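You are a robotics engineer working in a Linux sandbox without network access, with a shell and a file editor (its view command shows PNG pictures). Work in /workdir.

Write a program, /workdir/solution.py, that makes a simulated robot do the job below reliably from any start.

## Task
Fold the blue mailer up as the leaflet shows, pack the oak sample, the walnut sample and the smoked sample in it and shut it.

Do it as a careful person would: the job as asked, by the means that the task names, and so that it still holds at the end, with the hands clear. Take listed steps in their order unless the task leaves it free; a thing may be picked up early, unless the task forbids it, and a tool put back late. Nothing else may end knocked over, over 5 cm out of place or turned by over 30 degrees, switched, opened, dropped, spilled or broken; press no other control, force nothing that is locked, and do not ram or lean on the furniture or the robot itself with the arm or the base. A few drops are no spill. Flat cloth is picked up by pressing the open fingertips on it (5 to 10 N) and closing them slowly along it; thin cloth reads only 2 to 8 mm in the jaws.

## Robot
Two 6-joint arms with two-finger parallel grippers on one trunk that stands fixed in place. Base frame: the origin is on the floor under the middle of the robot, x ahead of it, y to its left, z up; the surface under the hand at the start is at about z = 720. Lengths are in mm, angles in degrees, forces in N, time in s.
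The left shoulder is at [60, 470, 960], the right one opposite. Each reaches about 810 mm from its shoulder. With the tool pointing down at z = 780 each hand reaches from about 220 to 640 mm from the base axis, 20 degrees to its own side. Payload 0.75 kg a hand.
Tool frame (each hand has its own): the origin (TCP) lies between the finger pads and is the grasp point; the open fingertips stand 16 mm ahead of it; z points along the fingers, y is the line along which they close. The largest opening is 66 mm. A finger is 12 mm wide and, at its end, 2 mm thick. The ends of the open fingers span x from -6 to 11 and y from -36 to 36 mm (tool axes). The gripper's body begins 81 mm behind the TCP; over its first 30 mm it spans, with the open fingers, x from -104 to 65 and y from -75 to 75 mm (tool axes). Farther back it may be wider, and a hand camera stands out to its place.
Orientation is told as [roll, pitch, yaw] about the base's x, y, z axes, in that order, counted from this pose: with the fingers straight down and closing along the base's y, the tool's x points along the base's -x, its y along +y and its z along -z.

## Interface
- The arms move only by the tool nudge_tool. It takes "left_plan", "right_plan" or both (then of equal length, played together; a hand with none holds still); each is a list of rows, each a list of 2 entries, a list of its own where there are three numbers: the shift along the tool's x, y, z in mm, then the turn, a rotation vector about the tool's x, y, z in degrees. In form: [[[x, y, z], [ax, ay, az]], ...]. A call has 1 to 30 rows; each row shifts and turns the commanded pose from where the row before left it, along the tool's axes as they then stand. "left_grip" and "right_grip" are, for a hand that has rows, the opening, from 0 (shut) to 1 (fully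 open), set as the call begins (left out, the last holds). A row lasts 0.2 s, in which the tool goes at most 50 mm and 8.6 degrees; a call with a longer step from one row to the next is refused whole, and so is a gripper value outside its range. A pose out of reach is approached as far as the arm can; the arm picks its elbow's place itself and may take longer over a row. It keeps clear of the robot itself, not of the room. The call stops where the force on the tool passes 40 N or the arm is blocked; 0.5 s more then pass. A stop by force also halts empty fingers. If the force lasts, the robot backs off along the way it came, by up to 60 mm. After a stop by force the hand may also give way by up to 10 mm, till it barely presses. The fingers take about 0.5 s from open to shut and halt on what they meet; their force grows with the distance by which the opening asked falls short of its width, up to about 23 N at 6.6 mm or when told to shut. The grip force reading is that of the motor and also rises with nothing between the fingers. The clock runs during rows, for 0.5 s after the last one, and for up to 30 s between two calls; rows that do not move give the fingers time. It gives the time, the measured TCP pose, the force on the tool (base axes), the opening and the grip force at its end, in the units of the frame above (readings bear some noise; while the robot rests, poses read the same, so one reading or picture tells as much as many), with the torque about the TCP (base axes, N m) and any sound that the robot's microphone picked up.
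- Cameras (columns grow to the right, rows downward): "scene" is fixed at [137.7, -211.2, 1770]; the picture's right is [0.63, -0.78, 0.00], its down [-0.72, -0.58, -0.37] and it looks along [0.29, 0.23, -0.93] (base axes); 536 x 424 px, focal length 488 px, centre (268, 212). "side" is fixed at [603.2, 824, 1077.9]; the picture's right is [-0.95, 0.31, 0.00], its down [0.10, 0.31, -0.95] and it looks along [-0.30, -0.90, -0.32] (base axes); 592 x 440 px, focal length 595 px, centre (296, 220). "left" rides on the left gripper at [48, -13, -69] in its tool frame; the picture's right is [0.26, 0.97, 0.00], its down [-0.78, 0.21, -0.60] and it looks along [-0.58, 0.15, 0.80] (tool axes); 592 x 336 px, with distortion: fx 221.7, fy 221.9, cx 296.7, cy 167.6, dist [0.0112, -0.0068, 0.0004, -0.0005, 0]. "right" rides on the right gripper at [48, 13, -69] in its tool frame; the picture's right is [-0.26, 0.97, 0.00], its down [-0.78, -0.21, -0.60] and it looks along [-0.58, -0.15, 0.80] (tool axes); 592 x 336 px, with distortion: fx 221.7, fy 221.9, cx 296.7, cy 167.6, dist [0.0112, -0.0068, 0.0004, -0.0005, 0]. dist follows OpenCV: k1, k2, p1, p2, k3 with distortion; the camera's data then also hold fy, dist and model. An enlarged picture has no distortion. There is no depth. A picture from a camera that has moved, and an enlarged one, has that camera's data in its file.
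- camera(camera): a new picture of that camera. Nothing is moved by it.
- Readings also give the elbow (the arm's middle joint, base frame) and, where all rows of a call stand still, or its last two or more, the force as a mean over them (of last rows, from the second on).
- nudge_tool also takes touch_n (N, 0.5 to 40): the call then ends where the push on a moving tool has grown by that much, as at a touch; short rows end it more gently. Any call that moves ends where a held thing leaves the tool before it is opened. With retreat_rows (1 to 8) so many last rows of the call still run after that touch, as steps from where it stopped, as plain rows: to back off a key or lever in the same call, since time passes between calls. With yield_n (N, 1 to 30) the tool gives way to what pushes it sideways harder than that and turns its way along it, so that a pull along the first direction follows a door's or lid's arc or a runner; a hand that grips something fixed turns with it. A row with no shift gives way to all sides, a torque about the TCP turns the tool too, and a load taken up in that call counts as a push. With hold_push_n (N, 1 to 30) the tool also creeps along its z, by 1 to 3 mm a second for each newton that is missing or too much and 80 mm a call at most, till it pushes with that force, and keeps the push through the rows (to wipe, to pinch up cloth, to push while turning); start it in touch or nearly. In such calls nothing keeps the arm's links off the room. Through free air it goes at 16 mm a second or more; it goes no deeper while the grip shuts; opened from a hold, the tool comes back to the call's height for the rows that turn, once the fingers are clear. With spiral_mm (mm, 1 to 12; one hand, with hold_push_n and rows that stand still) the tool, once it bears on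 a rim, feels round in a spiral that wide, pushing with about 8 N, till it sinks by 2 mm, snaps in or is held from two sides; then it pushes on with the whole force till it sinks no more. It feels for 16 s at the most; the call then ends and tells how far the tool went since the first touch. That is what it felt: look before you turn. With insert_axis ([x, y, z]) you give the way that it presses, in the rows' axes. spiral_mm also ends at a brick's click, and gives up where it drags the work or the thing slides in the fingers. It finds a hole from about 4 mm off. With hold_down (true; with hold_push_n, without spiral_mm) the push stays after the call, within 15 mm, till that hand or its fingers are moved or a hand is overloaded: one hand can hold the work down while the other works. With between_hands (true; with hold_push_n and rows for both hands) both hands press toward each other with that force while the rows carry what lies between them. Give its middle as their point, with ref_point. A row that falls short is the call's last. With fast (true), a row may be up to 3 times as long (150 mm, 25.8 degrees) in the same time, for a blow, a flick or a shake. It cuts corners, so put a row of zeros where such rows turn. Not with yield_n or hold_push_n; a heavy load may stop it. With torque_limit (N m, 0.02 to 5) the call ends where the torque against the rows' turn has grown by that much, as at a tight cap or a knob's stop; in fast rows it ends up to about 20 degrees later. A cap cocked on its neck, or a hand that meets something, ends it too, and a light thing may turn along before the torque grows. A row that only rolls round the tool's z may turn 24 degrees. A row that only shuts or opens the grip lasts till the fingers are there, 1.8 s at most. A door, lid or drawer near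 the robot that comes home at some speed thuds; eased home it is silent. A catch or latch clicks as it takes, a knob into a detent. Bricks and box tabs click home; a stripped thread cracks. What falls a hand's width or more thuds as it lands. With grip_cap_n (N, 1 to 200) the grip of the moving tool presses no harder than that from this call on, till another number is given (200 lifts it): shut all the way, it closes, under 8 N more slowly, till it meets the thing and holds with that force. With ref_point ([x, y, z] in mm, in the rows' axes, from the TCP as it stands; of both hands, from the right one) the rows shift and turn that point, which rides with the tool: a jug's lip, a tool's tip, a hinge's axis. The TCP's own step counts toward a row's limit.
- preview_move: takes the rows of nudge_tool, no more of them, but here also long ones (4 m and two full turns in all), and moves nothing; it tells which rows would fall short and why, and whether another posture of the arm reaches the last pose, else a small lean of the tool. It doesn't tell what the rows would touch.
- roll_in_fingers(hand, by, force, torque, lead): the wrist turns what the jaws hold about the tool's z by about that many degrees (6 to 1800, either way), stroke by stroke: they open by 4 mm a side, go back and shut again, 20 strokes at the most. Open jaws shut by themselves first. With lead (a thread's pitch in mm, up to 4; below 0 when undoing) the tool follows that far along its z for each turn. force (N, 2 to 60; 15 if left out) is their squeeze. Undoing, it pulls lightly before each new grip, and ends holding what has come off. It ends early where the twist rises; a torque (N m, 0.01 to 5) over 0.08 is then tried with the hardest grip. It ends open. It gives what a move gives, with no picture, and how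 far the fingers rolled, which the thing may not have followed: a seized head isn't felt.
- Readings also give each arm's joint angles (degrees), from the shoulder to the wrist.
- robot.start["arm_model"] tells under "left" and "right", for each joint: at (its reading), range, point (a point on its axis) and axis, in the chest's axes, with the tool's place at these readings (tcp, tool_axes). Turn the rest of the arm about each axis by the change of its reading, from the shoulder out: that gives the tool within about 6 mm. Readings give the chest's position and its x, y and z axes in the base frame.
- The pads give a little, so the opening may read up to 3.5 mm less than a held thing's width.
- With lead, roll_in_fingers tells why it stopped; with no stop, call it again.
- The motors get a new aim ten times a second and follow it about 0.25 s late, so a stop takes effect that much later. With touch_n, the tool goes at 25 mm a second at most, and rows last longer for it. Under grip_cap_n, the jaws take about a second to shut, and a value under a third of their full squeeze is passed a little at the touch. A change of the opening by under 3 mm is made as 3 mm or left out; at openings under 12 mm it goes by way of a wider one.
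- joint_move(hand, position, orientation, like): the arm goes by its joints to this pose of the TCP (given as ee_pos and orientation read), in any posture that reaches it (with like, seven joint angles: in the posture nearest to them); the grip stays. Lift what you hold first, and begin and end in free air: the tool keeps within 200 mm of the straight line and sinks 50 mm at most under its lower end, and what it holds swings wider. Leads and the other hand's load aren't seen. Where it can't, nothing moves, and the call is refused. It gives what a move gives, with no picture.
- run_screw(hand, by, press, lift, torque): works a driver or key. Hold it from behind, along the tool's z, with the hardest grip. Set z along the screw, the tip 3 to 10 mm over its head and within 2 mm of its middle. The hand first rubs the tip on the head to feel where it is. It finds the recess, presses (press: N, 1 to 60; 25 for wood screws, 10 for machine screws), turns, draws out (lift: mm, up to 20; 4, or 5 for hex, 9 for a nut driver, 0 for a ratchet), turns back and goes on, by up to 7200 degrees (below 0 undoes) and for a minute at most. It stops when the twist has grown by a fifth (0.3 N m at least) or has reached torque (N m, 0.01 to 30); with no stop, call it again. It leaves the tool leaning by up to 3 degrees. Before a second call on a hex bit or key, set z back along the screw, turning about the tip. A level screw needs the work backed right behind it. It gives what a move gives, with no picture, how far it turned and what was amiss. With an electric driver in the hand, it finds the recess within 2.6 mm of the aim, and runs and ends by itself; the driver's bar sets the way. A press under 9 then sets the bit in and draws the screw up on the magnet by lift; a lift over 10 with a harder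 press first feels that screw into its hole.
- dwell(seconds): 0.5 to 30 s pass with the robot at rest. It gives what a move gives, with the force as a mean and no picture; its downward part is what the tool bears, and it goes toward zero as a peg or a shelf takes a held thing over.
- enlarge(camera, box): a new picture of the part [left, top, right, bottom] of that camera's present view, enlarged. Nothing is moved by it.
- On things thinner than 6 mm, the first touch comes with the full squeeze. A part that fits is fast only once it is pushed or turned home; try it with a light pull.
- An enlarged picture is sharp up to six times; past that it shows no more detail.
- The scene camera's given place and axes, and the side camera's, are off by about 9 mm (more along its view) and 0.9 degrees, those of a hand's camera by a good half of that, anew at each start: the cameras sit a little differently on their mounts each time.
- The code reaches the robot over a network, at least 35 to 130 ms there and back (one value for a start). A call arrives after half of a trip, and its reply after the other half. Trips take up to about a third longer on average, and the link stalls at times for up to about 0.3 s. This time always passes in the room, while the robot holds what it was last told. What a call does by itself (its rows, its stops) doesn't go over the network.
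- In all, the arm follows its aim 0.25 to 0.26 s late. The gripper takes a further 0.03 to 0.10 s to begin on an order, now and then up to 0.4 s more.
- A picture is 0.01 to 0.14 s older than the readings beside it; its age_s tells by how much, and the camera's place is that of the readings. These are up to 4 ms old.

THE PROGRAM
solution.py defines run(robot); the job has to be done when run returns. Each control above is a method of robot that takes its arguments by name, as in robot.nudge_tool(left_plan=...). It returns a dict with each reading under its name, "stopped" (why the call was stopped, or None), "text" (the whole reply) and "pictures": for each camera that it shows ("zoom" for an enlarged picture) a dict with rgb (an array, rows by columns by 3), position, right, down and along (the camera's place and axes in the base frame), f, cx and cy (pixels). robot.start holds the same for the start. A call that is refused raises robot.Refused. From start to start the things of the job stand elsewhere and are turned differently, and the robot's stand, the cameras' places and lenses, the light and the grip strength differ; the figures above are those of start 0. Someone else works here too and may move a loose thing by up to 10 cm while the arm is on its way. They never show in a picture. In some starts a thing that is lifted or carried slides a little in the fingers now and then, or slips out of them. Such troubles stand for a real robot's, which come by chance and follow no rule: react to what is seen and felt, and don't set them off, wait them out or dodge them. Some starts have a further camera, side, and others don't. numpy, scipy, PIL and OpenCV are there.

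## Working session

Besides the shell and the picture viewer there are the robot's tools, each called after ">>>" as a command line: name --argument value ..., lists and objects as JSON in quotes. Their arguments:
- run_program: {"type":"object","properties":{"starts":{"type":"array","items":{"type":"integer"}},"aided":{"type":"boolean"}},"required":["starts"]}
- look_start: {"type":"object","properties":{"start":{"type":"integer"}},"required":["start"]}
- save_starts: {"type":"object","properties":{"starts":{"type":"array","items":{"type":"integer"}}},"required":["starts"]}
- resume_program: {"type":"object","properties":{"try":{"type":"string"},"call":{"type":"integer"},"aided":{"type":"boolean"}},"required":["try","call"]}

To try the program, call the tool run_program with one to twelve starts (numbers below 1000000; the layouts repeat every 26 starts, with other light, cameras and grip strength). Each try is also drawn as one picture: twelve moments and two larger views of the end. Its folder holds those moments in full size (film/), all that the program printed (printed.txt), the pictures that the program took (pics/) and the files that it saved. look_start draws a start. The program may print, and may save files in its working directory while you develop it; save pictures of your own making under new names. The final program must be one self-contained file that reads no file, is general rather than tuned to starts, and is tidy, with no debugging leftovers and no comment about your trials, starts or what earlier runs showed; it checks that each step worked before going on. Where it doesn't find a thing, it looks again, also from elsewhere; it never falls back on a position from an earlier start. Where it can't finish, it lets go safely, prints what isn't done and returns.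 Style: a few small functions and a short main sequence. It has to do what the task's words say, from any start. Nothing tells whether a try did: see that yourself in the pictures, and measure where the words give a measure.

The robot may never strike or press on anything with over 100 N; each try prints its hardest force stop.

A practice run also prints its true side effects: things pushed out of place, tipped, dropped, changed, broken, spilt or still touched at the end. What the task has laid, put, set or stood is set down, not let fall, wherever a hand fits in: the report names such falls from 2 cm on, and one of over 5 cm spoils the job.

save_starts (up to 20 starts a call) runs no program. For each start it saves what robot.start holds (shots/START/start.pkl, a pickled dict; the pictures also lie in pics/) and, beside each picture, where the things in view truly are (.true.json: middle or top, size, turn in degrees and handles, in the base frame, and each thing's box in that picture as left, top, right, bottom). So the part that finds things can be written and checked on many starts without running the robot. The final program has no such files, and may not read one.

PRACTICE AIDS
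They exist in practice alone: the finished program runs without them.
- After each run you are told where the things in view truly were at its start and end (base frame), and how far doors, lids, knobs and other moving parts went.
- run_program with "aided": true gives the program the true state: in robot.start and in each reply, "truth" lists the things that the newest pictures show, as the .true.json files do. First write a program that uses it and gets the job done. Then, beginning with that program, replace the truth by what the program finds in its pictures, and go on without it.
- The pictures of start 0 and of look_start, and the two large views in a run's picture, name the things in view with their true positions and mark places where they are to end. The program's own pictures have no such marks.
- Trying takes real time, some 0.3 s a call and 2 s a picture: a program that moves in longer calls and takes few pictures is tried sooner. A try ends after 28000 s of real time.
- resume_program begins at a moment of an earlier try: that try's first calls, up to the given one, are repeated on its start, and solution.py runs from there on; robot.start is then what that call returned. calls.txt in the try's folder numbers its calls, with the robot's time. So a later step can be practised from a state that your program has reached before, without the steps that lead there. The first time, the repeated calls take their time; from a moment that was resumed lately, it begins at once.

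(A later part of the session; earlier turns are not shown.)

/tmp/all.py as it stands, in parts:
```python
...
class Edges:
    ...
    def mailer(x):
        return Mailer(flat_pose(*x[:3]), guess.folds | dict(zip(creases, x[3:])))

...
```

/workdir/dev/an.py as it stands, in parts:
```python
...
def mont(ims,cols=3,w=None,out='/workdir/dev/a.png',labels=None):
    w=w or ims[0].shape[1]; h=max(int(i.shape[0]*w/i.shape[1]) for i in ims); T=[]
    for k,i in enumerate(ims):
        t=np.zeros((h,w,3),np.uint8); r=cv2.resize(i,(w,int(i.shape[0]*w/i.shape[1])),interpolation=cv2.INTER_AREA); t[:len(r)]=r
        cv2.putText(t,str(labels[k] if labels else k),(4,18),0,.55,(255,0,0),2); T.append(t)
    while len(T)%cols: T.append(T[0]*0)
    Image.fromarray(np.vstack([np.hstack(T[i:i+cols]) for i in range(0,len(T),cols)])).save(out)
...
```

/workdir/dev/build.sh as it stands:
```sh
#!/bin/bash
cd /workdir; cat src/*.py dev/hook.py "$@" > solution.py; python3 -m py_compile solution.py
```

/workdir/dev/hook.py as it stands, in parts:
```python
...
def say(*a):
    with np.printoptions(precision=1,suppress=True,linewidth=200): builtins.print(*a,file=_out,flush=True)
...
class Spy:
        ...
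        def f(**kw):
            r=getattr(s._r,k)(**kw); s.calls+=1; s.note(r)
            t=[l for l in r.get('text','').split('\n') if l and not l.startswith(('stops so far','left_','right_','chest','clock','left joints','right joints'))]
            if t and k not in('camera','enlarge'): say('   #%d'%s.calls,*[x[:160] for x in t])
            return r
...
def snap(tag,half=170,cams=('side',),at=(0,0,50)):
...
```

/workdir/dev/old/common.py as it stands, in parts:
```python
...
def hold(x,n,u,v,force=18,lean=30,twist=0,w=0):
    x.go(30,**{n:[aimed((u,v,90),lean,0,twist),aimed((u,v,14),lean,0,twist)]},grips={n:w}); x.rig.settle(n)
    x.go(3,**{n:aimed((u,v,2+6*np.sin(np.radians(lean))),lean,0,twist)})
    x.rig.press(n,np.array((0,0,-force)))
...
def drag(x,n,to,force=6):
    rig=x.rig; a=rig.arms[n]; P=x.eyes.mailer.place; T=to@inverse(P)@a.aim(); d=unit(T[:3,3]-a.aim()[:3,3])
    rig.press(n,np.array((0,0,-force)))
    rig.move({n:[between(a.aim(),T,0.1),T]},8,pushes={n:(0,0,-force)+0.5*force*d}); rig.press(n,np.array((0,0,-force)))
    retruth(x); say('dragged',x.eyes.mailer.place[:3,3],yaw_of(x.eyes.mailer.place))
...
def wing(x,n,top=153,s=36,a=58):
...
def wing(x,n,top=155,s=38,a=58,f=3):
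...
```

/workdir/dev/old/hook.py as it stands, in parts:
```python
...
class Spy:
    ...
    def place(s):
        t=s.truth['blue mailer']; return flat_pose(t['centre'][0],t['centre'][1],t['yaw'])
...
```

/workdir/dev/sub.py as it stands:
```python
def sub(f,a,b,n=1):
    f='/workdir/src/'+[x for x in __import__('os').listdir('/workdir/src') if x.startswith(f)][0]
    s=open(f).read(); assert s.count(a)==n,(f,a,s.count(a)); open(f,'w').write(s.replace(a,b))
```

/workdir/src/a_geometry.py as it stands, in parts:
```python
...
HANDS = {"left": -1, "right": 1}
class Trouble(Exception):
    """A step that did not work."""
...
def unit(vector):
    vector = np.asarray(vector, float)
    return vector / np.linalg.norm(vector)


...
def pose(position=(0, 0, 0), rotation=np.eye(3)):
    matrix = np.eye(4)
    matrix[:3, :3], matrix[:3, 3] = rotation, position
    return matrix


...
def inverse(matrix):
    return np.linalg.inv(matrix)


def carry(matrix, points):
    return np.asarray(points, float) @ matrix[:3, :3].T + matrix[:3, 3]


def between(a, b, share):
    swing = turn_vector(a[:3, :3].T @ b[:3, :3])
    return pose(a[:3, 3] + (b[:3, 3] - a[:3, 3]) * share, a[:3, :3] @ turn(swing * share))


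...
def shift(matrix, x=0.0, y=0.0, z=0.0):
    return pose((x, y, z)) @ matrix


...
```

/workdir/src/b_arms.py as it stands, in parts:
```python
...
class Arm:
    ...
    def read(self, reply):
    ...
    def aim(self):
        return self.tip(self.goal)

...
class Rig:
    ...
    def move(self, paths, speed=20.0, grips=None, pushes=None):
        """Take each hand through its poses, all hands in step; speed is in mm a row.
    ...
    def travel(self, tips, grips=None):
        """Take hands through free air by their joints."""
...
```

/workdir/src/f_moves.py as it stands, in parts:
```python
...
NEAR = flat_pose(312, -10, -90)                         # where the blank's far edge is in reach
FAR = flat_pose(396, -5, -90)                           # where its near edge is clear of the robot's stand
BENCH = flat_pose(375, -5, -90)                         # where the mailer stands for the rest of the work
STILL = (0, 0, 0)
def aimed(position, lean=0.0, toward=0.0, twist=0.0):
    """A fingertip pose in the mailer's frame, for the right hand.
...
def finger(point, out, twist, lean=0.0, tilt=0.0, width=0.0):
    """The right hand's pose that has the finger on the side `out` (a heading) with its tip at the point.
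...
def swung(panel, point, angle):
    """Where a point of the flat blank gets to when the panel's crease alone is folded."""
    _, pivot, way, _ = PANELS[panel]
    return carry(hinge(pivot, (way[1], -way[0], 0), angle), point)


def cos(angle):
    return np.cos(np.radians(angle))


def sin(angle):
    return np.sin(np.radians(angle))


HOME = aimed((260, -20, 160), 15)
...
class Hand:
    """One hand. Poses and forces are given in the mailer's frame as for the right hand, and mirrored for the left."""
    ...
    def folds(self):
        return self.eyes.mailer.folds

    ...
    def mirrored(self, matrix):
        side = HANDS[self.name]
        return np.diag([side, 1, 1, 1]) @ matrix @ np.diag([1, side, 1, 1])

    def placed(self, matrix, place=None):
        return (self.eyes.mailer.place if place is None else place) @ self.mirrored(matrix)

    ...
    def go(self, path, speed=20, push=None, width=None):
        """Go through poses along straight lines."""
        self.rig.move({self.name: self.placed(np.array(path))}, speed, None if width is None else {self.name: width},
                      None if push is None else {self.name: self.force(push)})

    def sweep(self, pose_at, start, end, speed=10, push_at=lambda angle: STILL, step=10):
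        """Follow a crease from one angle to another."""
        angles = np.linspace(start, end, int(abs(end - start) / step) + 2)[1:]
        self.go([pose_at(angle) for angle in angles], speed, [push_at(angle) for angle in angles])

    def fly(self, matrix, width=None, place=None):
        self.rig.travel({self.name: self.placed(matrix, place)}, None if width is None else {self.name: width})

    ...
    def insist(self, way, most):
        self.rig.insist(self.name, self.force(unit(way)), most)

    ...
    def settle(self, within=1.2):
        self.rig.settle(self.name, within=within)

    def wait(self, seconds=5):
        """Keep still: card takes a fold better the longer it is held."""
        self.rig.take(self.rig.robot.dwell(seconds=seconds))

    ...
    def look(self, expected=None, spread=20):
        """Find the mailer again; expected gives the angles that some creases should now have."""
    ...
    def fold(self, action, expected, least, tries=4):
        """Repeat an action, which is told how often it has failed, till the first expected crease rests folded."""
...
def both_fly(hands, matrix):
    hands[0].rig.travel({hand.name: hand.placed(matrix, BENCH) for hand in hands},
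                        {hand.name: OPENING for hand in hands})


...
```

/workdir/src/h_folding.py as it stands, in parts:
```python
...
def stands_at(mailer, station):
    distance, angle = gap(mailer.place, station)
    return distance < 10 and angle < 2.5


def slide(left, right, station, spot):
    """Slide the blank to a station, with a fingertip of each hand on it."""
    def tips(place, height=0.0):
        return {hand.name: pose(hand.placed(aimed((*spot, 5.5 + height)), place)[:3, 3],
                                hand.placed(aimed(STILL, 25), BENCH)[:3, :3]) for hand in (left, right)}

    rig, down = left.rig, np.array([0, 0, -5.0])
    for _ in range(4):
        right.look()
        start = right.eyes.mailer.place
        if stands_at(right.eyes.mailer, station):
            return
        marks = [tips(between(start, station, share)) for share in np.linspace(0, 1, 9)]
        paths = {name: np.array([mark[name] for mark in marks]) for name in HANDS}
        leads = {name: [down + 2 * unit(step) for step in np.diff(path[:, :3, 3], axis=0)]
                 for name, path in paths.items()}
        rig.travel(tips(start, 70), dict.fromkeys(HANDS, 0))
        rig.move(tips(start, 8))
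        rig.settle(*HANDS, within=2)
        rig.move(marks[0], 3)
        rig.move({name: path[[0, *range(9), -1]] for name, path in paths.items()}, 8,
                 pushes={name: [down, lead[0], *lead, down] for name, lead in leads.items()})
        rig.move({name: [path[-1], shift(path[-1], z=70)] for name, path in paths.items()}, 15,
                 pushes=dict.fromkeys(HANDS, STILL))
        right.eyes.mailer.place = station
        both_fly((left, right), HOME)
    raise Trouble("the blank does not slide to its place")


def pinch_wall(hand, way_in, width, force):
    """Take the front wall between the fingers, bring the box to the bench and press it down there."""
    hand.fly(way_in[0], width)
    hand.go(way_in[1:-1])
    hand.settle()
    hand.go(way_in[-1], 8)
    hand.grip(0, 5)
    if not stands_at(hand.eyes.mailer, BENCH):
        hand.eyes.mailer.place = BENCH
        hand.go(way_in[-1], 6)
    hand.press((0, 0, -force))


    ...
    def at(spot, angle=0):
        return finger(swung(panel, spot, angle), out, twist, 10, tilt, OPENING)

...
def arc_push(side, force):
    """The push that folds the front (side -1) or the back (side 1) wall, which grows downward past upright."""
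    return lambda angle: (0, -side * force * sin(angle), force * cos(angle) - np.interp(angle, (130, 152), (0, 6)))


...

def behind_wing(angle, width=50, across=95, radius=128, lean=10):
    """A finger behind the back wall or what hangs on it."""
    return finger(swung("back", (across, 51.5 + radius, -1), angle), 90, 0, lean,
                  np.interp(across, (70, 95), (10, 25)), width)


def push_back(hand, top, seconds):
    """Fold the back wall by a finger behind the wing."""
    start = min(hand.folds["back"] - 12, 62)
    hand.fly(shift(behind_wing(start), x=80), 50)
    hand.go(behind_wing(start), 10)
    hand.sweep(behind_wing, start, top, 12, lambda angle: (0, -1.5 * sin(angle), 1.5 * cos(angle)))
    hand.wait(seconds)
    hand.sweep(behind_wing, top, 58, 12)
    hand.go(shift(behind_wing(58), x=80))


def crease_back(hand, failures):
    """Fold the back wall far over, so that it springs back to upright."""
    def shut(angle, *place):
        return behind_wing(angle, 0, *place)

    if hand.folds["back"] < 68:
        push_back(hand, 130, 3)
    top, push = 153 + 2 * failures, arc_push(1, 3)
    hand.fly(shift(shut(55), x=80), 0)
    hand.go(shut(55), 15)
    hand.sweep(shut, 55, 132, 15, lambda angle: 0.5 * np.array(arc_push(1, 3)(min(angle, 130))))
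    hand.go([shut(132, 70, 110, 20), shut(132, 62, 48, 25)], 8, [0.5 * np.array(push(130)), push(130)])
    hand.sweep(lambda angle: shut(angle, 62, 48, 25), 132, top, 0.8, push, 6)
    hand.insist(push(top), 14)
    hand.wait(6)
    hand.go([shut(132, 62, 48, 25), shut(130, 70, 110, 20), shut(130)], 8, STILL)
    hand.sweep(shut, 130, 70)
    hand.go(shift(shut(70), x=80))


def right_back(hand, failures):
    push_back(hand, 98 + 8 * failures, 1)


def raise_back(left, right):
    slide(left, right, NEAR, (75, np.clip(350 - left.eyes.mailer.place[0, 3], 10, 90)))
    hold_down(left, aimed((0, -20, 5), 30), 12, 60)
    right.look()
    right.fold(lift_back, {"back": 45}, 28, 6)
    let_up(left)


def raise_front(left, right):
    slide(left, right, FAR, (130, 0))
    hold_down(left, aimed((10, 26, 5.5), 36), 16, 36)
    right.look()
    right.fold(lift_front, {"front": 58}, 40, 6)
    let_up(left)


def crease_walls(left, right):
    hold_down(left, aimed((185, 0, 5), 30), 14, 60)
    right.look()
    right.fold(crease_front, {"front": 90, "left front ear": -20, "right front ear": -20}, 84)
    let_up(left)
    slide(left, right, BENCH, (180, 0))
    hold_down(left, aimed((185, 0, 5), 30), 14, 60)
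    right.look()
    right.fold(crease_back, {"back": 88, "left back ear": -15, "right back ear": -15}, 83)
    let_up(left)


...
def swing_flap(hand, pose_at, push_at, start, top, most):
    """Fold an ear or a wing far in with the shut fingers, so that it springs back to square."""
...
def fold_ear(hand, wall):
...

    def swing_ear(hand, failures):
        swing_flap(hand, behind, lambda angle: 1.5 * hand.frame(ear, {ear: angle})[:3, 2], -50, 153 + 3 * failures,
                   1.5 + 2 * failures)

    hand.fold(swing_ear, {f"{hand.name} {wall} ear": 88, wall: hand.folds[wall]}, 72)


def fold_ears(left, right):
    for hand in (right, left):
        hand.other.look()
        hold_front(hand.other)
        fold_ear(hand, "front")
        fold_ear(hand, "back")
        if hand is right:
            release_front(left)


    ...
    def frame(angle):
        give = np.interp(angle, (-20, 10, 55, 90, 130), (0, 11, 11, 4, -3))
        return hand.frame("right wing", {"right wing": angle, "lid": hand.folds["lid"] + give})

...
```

```bash
cd /workdir; sed -n '/step 2/,$p' runs/048_start3/log.txt | cut -c1-200; sed -n '/step 2/,$p' runs/048_start18/log.txt | cut -c1-200
```

```text
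== #101 t235 real 101 step 2 raising the back wall
#103 t235 look ok E(358,131,-128.4)  | 549/606 0.5s
           T(357,131,-128.0 tilt 0) 
#113 t260 look ok E(320,23,-108.5) tuck=-3 lbe=2 | 565/615 1.0s
           T(320,23,-108.0 tilt 0) 
#122 t280 look ok E(311,2,-99.5) tuck=-3 lfe=2 | 579/629 0.6s
           T(311,2,-99.0 tilt 0) 
#131 t299 look ok E(311,-3,-96.9) back=2 tuck=-3 lfe=4 lbe=2 | 609/646 0.6s
           T(311,-3,-97.0 tilt 0) 
PRINT Stopped, because the blank does not slide to its place. Not done: raising the back wall; raising the front wall; creasing them; folding the ears in; making the side walls; packing the oak sample
== end #149 t333 real 150
== #135 t305 real 130 step 2 raising the back wall
#137 t305 look ok E(261,86,-71.2) front=-4 tuck=-3 | 534/563 0.6s
           T(254,89,-70.0 tilt 0) 
#147 t330 look ok E(312,-2,-89.1) tuck=-3 ri=3 | 603/628 0.6s
           T(307,1,-88.0 tilt 0) 
#158 t345 look ok E(313,-4,-88.9) tuck=-3 rw=-2 ri=3 | 485/499 0.6s
           T(307,-1,-88.0 tilt 0) 
#158 t345 right lift_back 0
      hold err [ 3.5 -0.8  3. ] F [ 8.6  5.  -2.4]
#174 snap hold T(306,-2,-89.0 tilt 0) bw=82 lid=9 rlw=21
#179 t398 look ok E(312,-4,-89.7) back=42 lid=2 tuck=-4 lfe=-2 ri=3 | 418/521 2.6s back 244/323
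           T(306,-2,-89.0 tilt 0) bw=42
== #184 t412 real 195 step 3 raising the front wall
#186 t412 look ok E(312,-5,-89.5) back=42 tuck=-3 rw=9 | 604/674 0.6s
           T(307,-2,-89.0 tilt 0) rlw=9
#198 t433 look ok E(386,-5,-90.1) back=39 rw=12 | 612/662 0.6s
           T(380,-1,-89.0 tilt 0) 
#208 t452 look ok E(393,-6,-90.1) back=38 tuck=9 rw=13 rt=-2 | 629/654 0.6s
           T(388,-2,-89.0 tilt 0) rlw=9
#219 t466 look ok E(395,-8,-90.2) back=37 tuck=10 rw=13 ro=2 rt=-3 | 473/497 0.5s
           T(389,-3,-89.0 tilt 0) bw=38
#219 t466 right lift_front 0
      hold err [-4.4 -1.1  3.1] F [-7.5 -2.9  3.2]
#235 snap hold T(391,-4,-89.0 tilt 0) bw=38 fw=100
#240 t507 look ok E(397,-8,-89.9) front=57 back=37 lid=2 tuck=10 rw=13 ro=2 rt=-3 | 444/476 0.7s front 154/168
           T(391,-4,-89.0 tilt 0) bw=38 fw=56
== #245 t520 real 258 step 4 creasing them
#253 t529 look ok E(396,-9,-89.6) front=56 back=38 tuck=10 rw=12 rt=-3 | 523/564 0.5s
           T(391,-5,-89.0 tilt 0) bw=38 fw=56
#253 t529 right crease_front 0
      hold err [ 0.9 -0.1 -0.4] F [-5.2 -3.2 14.7]
#260 snap hold T(394,-5,-88.0 tilt 0) bw=38 fw=149 lfe=-28 rfe=-28
#265 t564 look ok E(400,-9,-88.9) front=86 back=38 tuck=13 lfe=-11 rfe=-10 rw=13 rt=-3 | 529/633 1.6s front 93/112 lfe 44/56 rfe 37/46
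           T(394,-5,-88.0 tilt 0) bw=38 fw=88 lfe=-12 rfe=-12
#272 t575 look ok E(401,-9,-88.6) front=86 back=39 tuck=12 lfe=-11 rfe=-11 rw=13 rt=-2 | 623/710 0.6s
           T(395,-5,-88.0 tilt 0) lfe=-12 rfe=-12
#282 t592 look ok E(380,-6,-89.9) front=86 back=39 tuck=10 lfe=-12 lbe=2 rfe=-11 rw=13 rt=-2 | 597/710 1.1s
           T(374,-2,-89.0 tilt 0) lfe=-12 rfe=-12
#290 t602 look ok E(380,-6,-89.9) front=86 back=38 tuck=11 lfe=-12 rfe=-11 rw=13 rt=-3 | 575/642 0.6s
           T(374,-3,-89.0 tilt 0) bw=38 fw=88 lfe=-12 rfe=-12
#290 t602 right crease_back 0
      hold err [ 2.7 -1.1 -0.6] F [ 6.  3. -5.]
#296 snap hold T(374,-3,-89.0 tilt 0) lfe=-12 lid=5 rfe=-12 rlw=13
      hold err [-2.8 -3.1  2.4] F [ 2.7  1.6 13.3]
#307 snap hold T(373,-3,-89.0 tilt 0) bw=150 fw=85 lbe=-32 rbe=-32 rfe=-12 rlw=8
#313 t665 look ok E(378,-7,-90.6) front=84 back=89 tuck=6 lfe=-11 lbe=-16 rfe=-11 rbe=-14 rw=11 ro=3 rt=-4 | 485/648 2.6s back 125/187 lbe 15/20 rbe 31/35
           T(372,-3,-90.0 tilt 0) bw=89 fw=84 lbe=-14 lfe=-12 rlw=8
== #318 t677 real 347 step 5 folding the ears in
#320 t677 look ok E(380,-6,-89.9) front=84 back=89 tuck=2 lfe=-11 lbe=-16 lt=-2 rfe=-12 rbe=-16 rw=7 rt=-3 | 610/749 1.0s
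           T(375,-3,-89.0 tilt 0) lbe=-14 lfe=-12 rfe=-12 rlw=8
#329 t694 look ok E(384,-7,-89.7) front=89 back=87 tuck=4 lfe=-11 lbe=-16 rfe=-10 rbe=-14 rw=10 ro=2 rt=-4 | 466/551 1.1s
           T(379,-3,-89.0 tilt 0) bw=87 fw=90 lbe=-14 lfe=-12 rfe=-12
#329 t694 right swing_ear 0
      hold err [ 6.5  8.2 -0.1] F [-2.1 -8.7  3.2]
#335 snap hold T(380,-3,-88.0 tilt 1) bw=84 fw=90 lfe=-12 rbe=-14 rfe=135 rlw=16
#341 t729 look ok E(385,-7,-89.0) front=89 back=85 tuck=4 lfe=-11 lbe=-16 rfe=78 rbe=-14 rw=10 ro=3 rt=-5 | 515/589 0.8s rfe 36/37 front 50/67
           T(380,-4,-88.0 tilt 0) bw=85 fw=90 lbe=-14 lfe=-12 rfe=79
#341 t729 right swing_ear 0
      hold err [-0.8  3.2  3.1] F [-4.1 -4.   4. ]
#347 snap hold T(379,-4,-89.0 tilt 0) bw=74 fw=90 lfe=-12 rbe=155 rfe=97 rlw=9
#353 t763 look ok E(384,-9,-89.9) front=89 back=73 tuck=4 lfe=-11 lbe=-15 li=2 rfe=78 rbe=90 rw=11 ro=3 rt=-4 | 529/643 2.3s rbe 51/59 back 206/290
           T(379,-5,-89.0 tilt 0) bw=74 fw=90 lbe=-14 lfe=-11 rbe=90 rfe=79
#360 t780 look ok E(384,-9,-89.8) front=86 back=74 tuck=5 lfe=-11 lbe=-15 rfe=78 rbe=90 rw=11 ro=3 rt=-4 | 723/853 1.3s
           T(379,-5,-89.0 tilt 0) lfe=-11 rbe=90 rfe=78 rlw=9
#370 t798 look ok E(376,-7,-90.5) front=88 back=75 tuck=4 lfe=-11 lbe=-15 lw=2 rfe=78 rbe=91 rw=8 ro=2 rt=-4 | 493/572 0.6s
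           T(371,-4,-90.0 tilt 0) bw=74 fw=89 lfe=-11 rbe=90 rfe=78 rlw=9
#370 t798 left swing_ear 0
      hold err [ 1.4  0.9 -0.1] F [-3.6  4.4  3. ]
#376 snap hold T(369,-6,-89.0 tilt 0) bw=74 fw=89 lbe=-14 lfe=141 rbe=90 rfe=78
#382 t833 look ok E(374,-9,-90.1) front=89 back=75 tuck=4 lfe=85 lbe=-15 lw=2 lo=3 lt=-2 rfe=78 rbe=92 rw=8 ro=2 rt=-4 | 497/582 0.9s lfe 25/37 front 51/56
           T(369,-6,-89.0 tilt 0) bw=74 fw=89 lfe=82 rbe=90 rfe=78 rlw=9
#382 t833 left swing_ear 0
      hold err [ 3.8  3.2 -0. ] F [-3.6  5.   4.2]
#388 snap hold T(369,-7,-89.0 tilt 0) bw=71 fw=90 lbe=151 lfe=82 rbe=90 rfe=78
#394 t868 look ok E(373,-10,-90.2) front=89 back=71 tuck=3 lfe=85 lbe=89 lw=2 lo=2 lt=-2 rfe=78 rbe=92 rw=9 ro=2 rt=-4 | 520/614 2.2s lbe 39/46 back 232/278
           T(368,-7,-89.0 tilt 0) bw=71 fw=90 lbe=88 lfe=66 rbe=90 rfe=78 rlw=9
== #394 t868 real 477 step 6 making the side walls
#394 t868 left right_back 0
      hold err [ 0.1  0.2 -0.5] F [ 8.3 -5.6 -0.1]
#399 snap hold T(368,-7,-89.0 tilt 2) bw=93 fw=92 lbe=88 llw=3 lid=5 rbe=90 rfe=78 rlw=9
#404 t890 look ok E(373,-10,-90.0) front=89 back=77 lid=3 tuck=2 lfe=85 lbe=90 lo=3 lt=-3 rfe=78 rbe=93 rw=10 ro=2 rt=-3 | 497/617 2.0s back 258/326
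           T(368,-7,-89.0 tilt 0) bw=78 fw=90 lbe=88 lfe=66 rbe=90 rfe=78 rlw=9
#404 t890 left right_back 1
      hold err [0.9 5.2 2.1] F [ 9.9 -5.8  0. ]
#409 snap hold T(366,-6,-88.0 tilt 3) bw=93 fw=93 lbe=88 llw=10 lid=9 rbe=90 rfe=78 rlw=6
#414 t914 look ok E(371,-9,-88.9) front=89 back=75 lid=3 lfe=85 lbe=90 lo=3 lt=-3 rfe=78 rbe=93 rw=7 ro=2 rt=-3 | 517/620 2.0s back 271/328
           T(366,-6,-88.0 tilt 0) bw=76 fw=90 lbe=88 lfe=66 rbe=90 rfe=78 rlw=6
#414 t914 left right_back 2
      hold err [ 6.4 15.1  6.2] F [11.2 -4.5  2.1]
#419 snap hold T(361,-3,-86.0 tilt 3) bw=93 fw=93 lbe=88 lfe=66 llw=12 lid=9 rbe=90 rfe=78 rlw=6
#424 t937 look ok E(369,-7,-88.5) front=89 back=76 lid=3 lfe=85 lbe=90 lo=3 lt=-3 rfe=79 rbe=93 rw=7 ro=2 rt=-3 | 502/612 1.9s back 257/318
           T(364,-5,-88.0 tilt 0) bw=76 fw=90 lbe=88 lfe=66 rbe=90 rfe=78 rlw=6
#424 t937 left right_back 3
      hold err [ 6.8 25.5 12.1] F [12.6 -3.4  7.1]
#429 snap hold T(357,-1,-84.0 tilt 3) bw=93 fw=92 lbe=88 lfe=66 llw=17 lid=10 rbe=90 rfe=78 rlw=6
#434 t961 look ok E(367,-7,-88.6) front=89 back=76 lid=2 lfe=85 lbe=89 lw=4 lo=3 lt=-3 rfe=79 rbe=93 rw=7 ro=2 rt=-3 | 504/628 1.9s back 260/335
           T(362,-4,-88.0 tilt 0) bw=76 fw=90 lbe=88 lfe=66 rbe=90 rfe=78 rlw=6
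PRINT Stopped, because the back rests at 76 degrees. Not done: making the side walls; packing the oak sample; packing the walnut sample; packing the smoked sample; bending the tuck flap and the wings;
== end #446 t986 real 555
```

```bash
cd /workdir; python3 - <<'EOF'
import sys; sys.path.insert(0,'dev')
from an import *
fs=[f for f in sorted(glob.glob('runs/048_start18/v*hold.jpg')) if int(f.split('_')[-2]) in (307,335,347,376,388,399)]
mont([np.array(Image.open(f)) for f in fs],3,620,labels=[f.split('/')[-1] for f in fs])
EOF
```

```text
(no output)
```

View /workdir/dev/a.png

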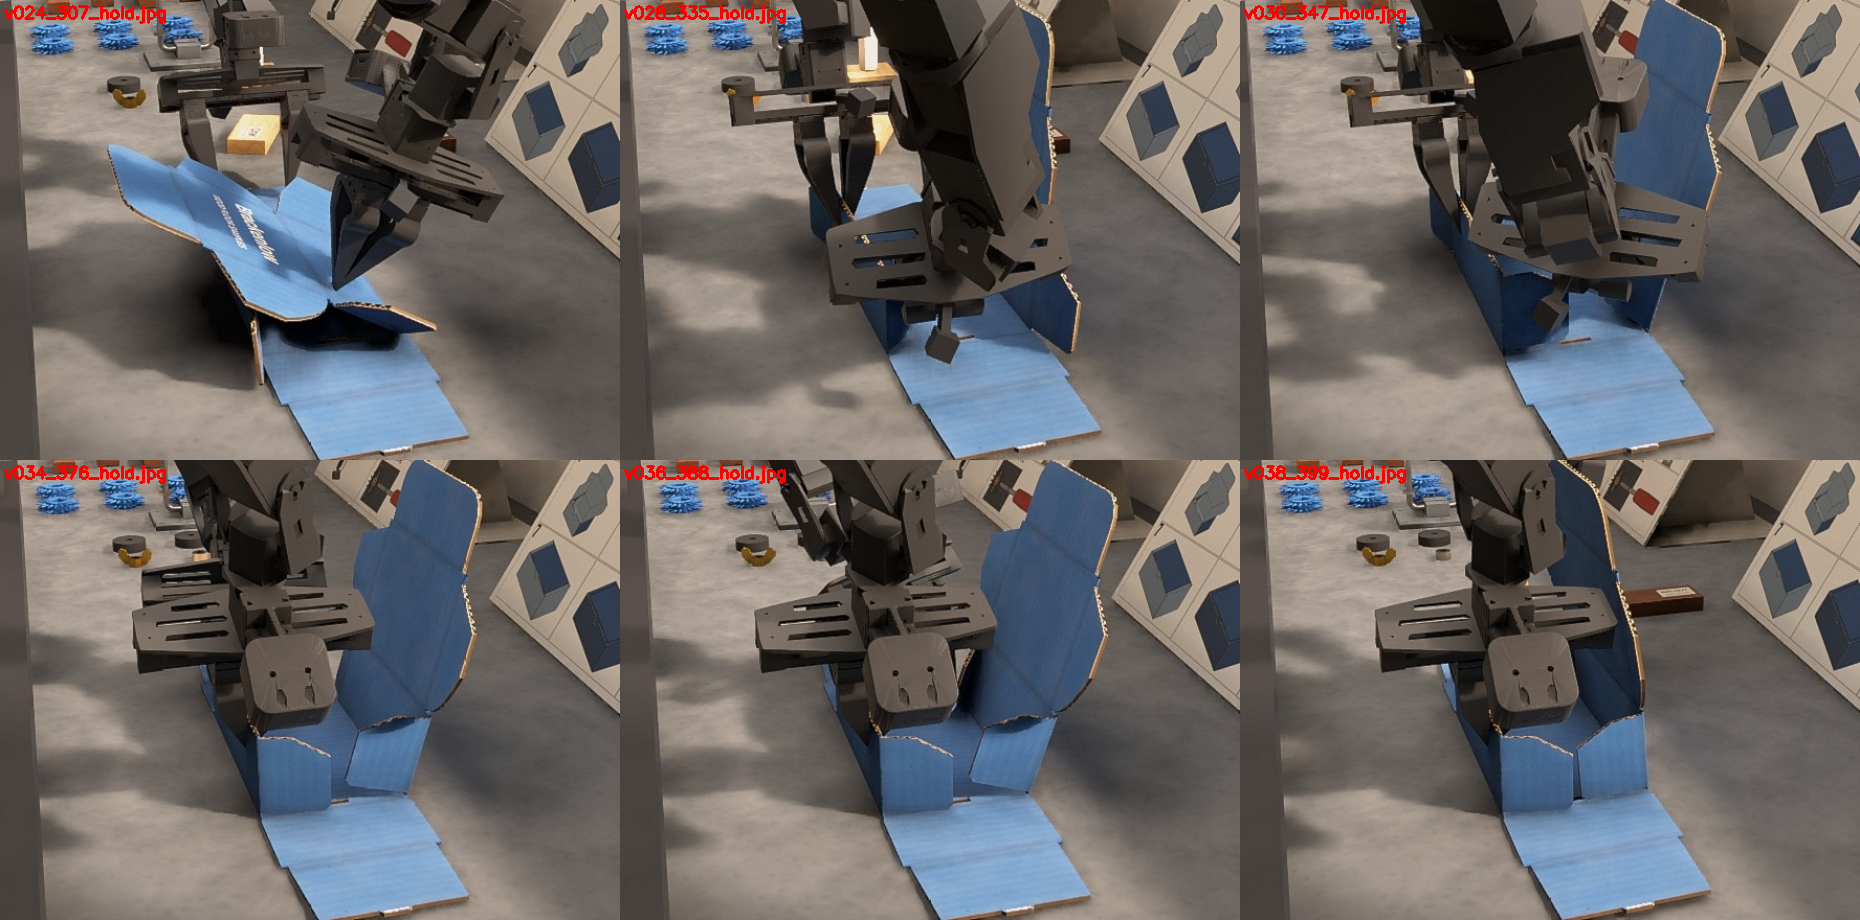

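```bash
cd /workdir; python3 - <<'EOF'
import sys; sys.path.insert(0,'dev')
from sub import sub
s=open('src/h_folding.py').read()
a=s.index('def slide('); b=s.index('def pinch_wall')
s=s[:a]+'''def drag(hands, station, spot):
    """Drag the blank to a station, with a fingertip of each hand on it."""
    def tips(place, height=0.0):
        return {hand.name: pose(hand.placed(aimed((*spot, 5.5 + height)), place)[:3, 3],
                                hand.placed(aimed(STILL, 25), BENCH)[:3, :3]) for hand in hands}

    rig, start, down = hands[0].rig, hands[0].eyes.mailer.place, np.array([0, 0, -5.0])
    marks = [tips(between(start, station, share)) for share in np.linspace(0, 1, 9)]
    paths = {name: np.array([mark[name] for mark in marks]) for name in HANDS}
    leads = {name: [down + 3 * unit(step) for step in np.diff(path[:, :3, 3], axis=0)] for name, path in paths.items()}
    rig.travel(tips(start, 70), dict.fromkeys(HANDS, 0))
    rig.move(tips(start, 8))
    rig.settle(*HANDS, within=2)
    rig.move(marks[0], 3)
    rig.move({name: path[[0, *range(9), -1, -1]] for name, path in paths.items()}, 8,
             pushes={name: [down, lead[0], *lead, lead[-1], down] for name, lead in leads.items()})
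    rig.move({name: [path[-1], shift(path[-1], z=70)] for name, path in paths.items()}, 15,
             pushes=dict.fromkeys(HANDS, STILL))
    hands[0].eyes.mailer.place = station
    both_fly(hands, HOME)


def slide(left, right, station):
    """Slide the blank to a station, with the fingertips as far apart as the robot's stand lets them be."""
    eyes = left.eyes
    right.look()
    for _ in range(5):
        if not stands_at(eyes.mailer, station):
            spots = [(u, v) for u, v in ((170, 10), (130, 25), (110, 75), (100, 150))
                     if carry(eyes.mailer.place, [(u, v, 0), (-u, v, 0)])[:, 0].min() > 285]
            drag((left, right), station, (spots + [(100, 165)])[0])
            right.look()
    if not stands_at(eyes.mailer, station):
        raise Trouble("the blank does not slide to its place")


'''+s[b:]
s=s.replace("slide(left, right, NEAR, (75, np.clip(350 - left.eyes.mailer.place[0, 3], 10, 90)))","slide(left, right, NEAR)").replace("slide(left, right, FAR, (130, 0))","slide(left, right, FAR)").replace("slide(left, right, BENCH, (180, 0))","slide(left, right, BENCH)")
open('src/h_folding.py','w').write(s)
sub('h','''def behind_wing(angle, width=50, across=95, radius=128, lean=10):
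    """A finger behind the back wall or what hangs on it."""
    return finger(swung("back", (across, 51.5 + radius, -1), angle), 90, 0, lean,
                  np.interp(across, (70, 95), (10, 25)), width)


def push_back(hand, top, seconds):
    """Fold the back wall by a finger behind the wing."""
    start = min(hand.folds["back"] - 12, 62)
    hand.fly(shift(behind_wing(start), x=80), 50)
    hand.go(behind_wing(start), 10)
    hand.sweep(behind_wing, start, top, 12, lambda angle: (0, -1.5 * sin(angle), 1.5 * cos(angle)))
    hand.wait(seconds)
    hand.sweep(behind_wing, top, 58, 12)
    hand.go(shift(behind_wing(58), x=80))


def crease_back(hand, failures):
    """Fold the back wall far over, so that it springs back to upright."""
    def shut(angle, *place):
        return behind_wing(angle, 0, *place)

    if hand.folds["back"] < 68:
        push_back(hand, 130, 3)
    top, push = 153 + 2 * failures, arc_push(1, 3)
    hand.fly(shift(shut(55), x=80), 0)
    hand.go(shut(55), 15)
    hand.sweep(shut, 55, 132, 15, lambda angle: 0.5 * np.array(arc_push(1, 3)(min(angle, 130))))
    hand.go([shut(132, 70, 110, 20), shut(132, 62, 48, 25)], 8, [0.5 * np.array(push(130)), push(130)])
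    hand.sweep(lambda angle: shut(angle, 62, 48, 25), 132, top, 0.8, push, 6)
    hand.insist(push(top), 14)
    hand.wait(6)
    hand.go([shut(132, 62, 48, 25), shut(130, 70, 110, 20), shut(130)], 8, STILL)
    hand.sweep(shut, 130, 70)
    hand.go(shift(shut(70), x=80))


def right_back(hand, failures):
    push_back(hand, 98 + 8 * failures, 1)
''','''def behind_back(angle, across=95, radius=128, lean=10, width=0):
    """A finger behind the back wall or what hangs on it, by default the wing."""
    return finger(swung("back", (across, 51.5 + radius, -1), angle), 90, 0, lean,
                  np.interp(across, (70, 95), (10, 25)), width)


def push_back(hand, start, top, width=0):
    """Get a finger behind the wing and fold the back wall with it."""
    behind = partial(behind_back, width=width)
    hand.fly(shift(behind(start), x=80), width)
    hand.go(behind(start), 10)
    hand.sweep(behind, start, top, 12, arc_push(1, 1.5))


def leave_back(hand, top, end, width=0):
    behind = partial(behind_back, width=width)
    hand.sweep(behind, top, end, 12)
    hand.go(shift(behind(end), x=80))


def crease_back(hand, failures):
    """Fold the back wall far over, so that it springs back to upright."""
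    if hand.folds["back"] < 68:
        push_back(hand, hand.folds["back"] - 10, 130, 50)
        hand.wait(3)
        leave_back(hand, 130, 58, 50)
    top, push, low = 153 + 2 * failures, arc_push(1, 3), partial(behind_back, across=62, radius=48, lean=25)
    push_back(hand, 55, 130)
    hand.go([behind_back(132, 70, 110, 20), low(132)], 8, [arc_push(1, 1.5)(130), push(130)])
    hand.sweep(low, 132, top, 0.8, push, 6)
    hand.insist(push(top), 14)
    hand.wait(6)
    hand.go([low(132), behind_back(130, 70, 110, 20), behind_back(130)], 8, STILL)
    leave_back(hand, 130, 70)


def right_back(hand, failures):
    """Stand the back wall up again, as far as its ears let it go."""
    push_back(hand, min(hand.folds["back"] - 16, 62), 98)
    hand.wait(2 + 3 * failures)
    leave_back(hand, 98, 70)
''')
sub('h','''    def swing_ear(hand, failures):
        swing_flap(hand, behind, lambda angle: 1.5 * hand.frame(ear, {ear: angle})[:3, 2], -50, 153 + 3 * failures,
                   1.5 + 2 * failures)

    hand.fold(swing_ear, {f"{hand.name} {wall} ear": 88, wall: hand.folds[wall]}, 72)
''','''    def swing_ear(hand, failures):
        top = (153 if side > 0 else 161) + 3 * failures
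        swing_flap(hand, behind, lambda angle: 1.5 * hand.frame(ear, {ear: angle})[:3, 2], -50, top, 3 + failures)

    hand.fold(swing_ear, {f"{hand.name} {wall} ear": 88, wall: hand.folds[wall]}, 80)
''')
sub('h','''        fold_ear(hand, "front")
        fold_ear(hand, "back")
''','''        fold_ear(hand, "back")
        fold_ear(hand, "front")
''')
EOF
for k in 0 2 3 4 5 10 12 14 18 19; do echo "#### $k"; python3 dev/dry.py $k 2 2 2>&1 | grep -v '^==\|^end\|True True\|lift_back' | cut -c1-170; done; cat > dev/x.py <<'EOF'
SNAP=True; RESUME=(48,318,18)
_go=Hand.go
def _go2(self,*a,**k):
    _go(self,*a,**k); f=traceback.extract_stack()[-2]
    if f.name in('raise_side','roll_side','latch_side','tuck_in'): snap('%s_%d'%(f.name,f.lineno),130); say('      err',(self.at()-self.mirrored(inverse(self.eyes.mailer.place)@self.arm.aim()))[:3,3],'w',self.arm.width)
Hand.go=_go2
EOF
dev/build.sh dev/x.py
```

```text
#### 0
#### 2
#### 3
#### 4
#### 5
#### 10
#### 12
#### 14
#### 18
#### 19
```

>>> resume_program --try "048_start18" --call 318 --aided true

```text
start 18: the program ran to its end; ended at 1592 s after 478 calls; force stops 0; side effects: none; picture: runs/049_start18/film.png
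truly, at the start (base frame, mm): blue mailer middle [254.0, 89.0, 721.0], turned -70.0 degrees; oak sample middle [411.0, 356.0, 728.0], turned -113.0 degrees; blue mailer inside top [258.0, 90.0, 723.0], turned -70.0 degrees; walnut sample middle [551.0, 177.0, 728.0], turned -48.0 degrees; smoked sample middle [455.0, -254.0, 728.0], turned -71.0 degrees; blue mailer left lid wing middle [374.0, 237.0, 721.0], turned to 0.0 degrees (shut 90.0, open 0.0); blue mailer left back ear middle [294.0, 217.0, 721.0], turned to 0.0 degrees (shut 90.0, open 0.0); blue mailer lid middle [407.0, 143.0, 721.0], turned to -0.0 degrees (shut 90.0, open 0.0); blue mailer tuck flap middle [479.0, 169.0, 721.0], turned to -0.0 degrees (shut 90.0, open 0.0); blue mailer right back ear middle [366.0, 14.0, 721.0], turned to 0.0 degrees (shut 90.0, open 0.0); blue mailer right wall top middle [306.0, -55.0, 721.0], turned to -0.0 degrees (shut 90.0, open 0.0); blue mailer back wall middle [332.0, 116.0, 721.0], turned to -0.0 degrees (shut 90.0, open 0.0); blue mailer right outer wall middle [294.0, -24.0, 721.0], turned to -0.0 degrees (shut 90.0, open 0.0); blue mailer right inner wall middle [317.0, -87.0, 721.0], turned to -0.0 degrees (shut 90.0, open 0.0); blue mailer left outer wall middle [214.0, 201.0, 721.0], turned to -0.0 degrees (shut 90.0, open 0.0); blue mailer left wall top middle [203.0, 232.0, 721.0], turned to -0.0 degrees (shut 90.0, open 0.0)
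truly, at the end (base frame, mm): blue mailer middle [381.0, 11.0, 721.0], turned -87.0 degrees; oak sample middle [385.0, 37.0, 731.0], turned -179.0 degrees; blue mailer inside top [385.0, 11.0, 723.0], turned -87.0 degrees; walnut sample middle [380.0, -16.0, 731.0], turned 1.0 degrees; smoked sample middle [385.0, 8.0, 747.0], turned 2.0 degrees; blue mailer left wall top middle [377.0, 96.0, 782.0], turned to 94.5 degrees (shut 90.0, open 0.0); blue mailer left outer wall middle [377.0, 99.0, 752.0], turned to 89.6 degrees (shut 90.0, open 0.0); blue mailer right wall top middle [386.0, -75.0, 783.0], turned to 83.0 degrees (shut 90.0, open 0.0); blue mailer left inner wall middle [377.0, 92.0, 752.0], turned to 84.8 degrees (shut 90.0, open 0.0); blue mailer left lid wing middle [379.0, 87.0, 758.0], turned to 91.4 degrees (shut 90.0, open 0.0); blue mailer left back ear middle [405.0, 97.0, 750.0], turned to 89.5 degrees (shut 90.0, open 0.0); blue mailer right outer wall middle [386.0, -78.0, 752.0], turned to 89.6 degrees (shut 90.0, open 0.0); blue mailer right front ear middle [356.0, -76.0, 751.0], turned to 89.4 degrees (shut 90.0, open 0.0); blue mailer right inner wall middle [385.0, -71.0, 754.0], turned to 96.2 degrees (shut 90.0, open 0.0); blue mailer right lid wing middle [386.0, -67.0, 758.0], turned to 89.4 degrees (shut 90.0, open 0.0); blue mailer right back ear middle [414.0, -73.0, 750.0], turned to 89.5 degrees (shut 90.0, open 0.0)
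truly, parts that move: blue mailer left lid wing turns from 90 (shut) to 0 (open) degrees: 0 at the start, 0 to 157 on the way, 91.4 at the end; blue mailer left back ear turns from 90 (shut) to 0 (open) degrees: 0 at the start, -32.5 to 155.2 on the way, 89.5 at the end; blue mailer lid turns from 90 (shut) to 0 (open) degrees: -0 at the start, -4.5 to 91.5 on the way, 91.3 at the end; blue mailer tuck flap turns from 90 (shut) to 0 (open) degrees: -0 at the start, -0 to 124.7 on the way, 88.3 at the end; blue mailer right back ear turns from 90 (shut) to 0 (open) degrees: 0 at the start, -32.5 to 152.8 on the way, 89.5 at the end; blue mailer right wall top turns from 90 (shut) to 0 (open) degrees: -0 at the start, -0.1 to 98.3 on the way, 83 at the end; blue mailer back wall turns from 90 (shut) to 0 (open) degrees: -0 at the start, -0 to 149.5 on the way, 91.1 at the end; blue mailer right outer wall turns from 90 (shut) to 0 (open) degrees: -0 at the start, -0.1 to 90.4 on the way, 89.6 at the end
The mailer is folded, packed and shut.
```

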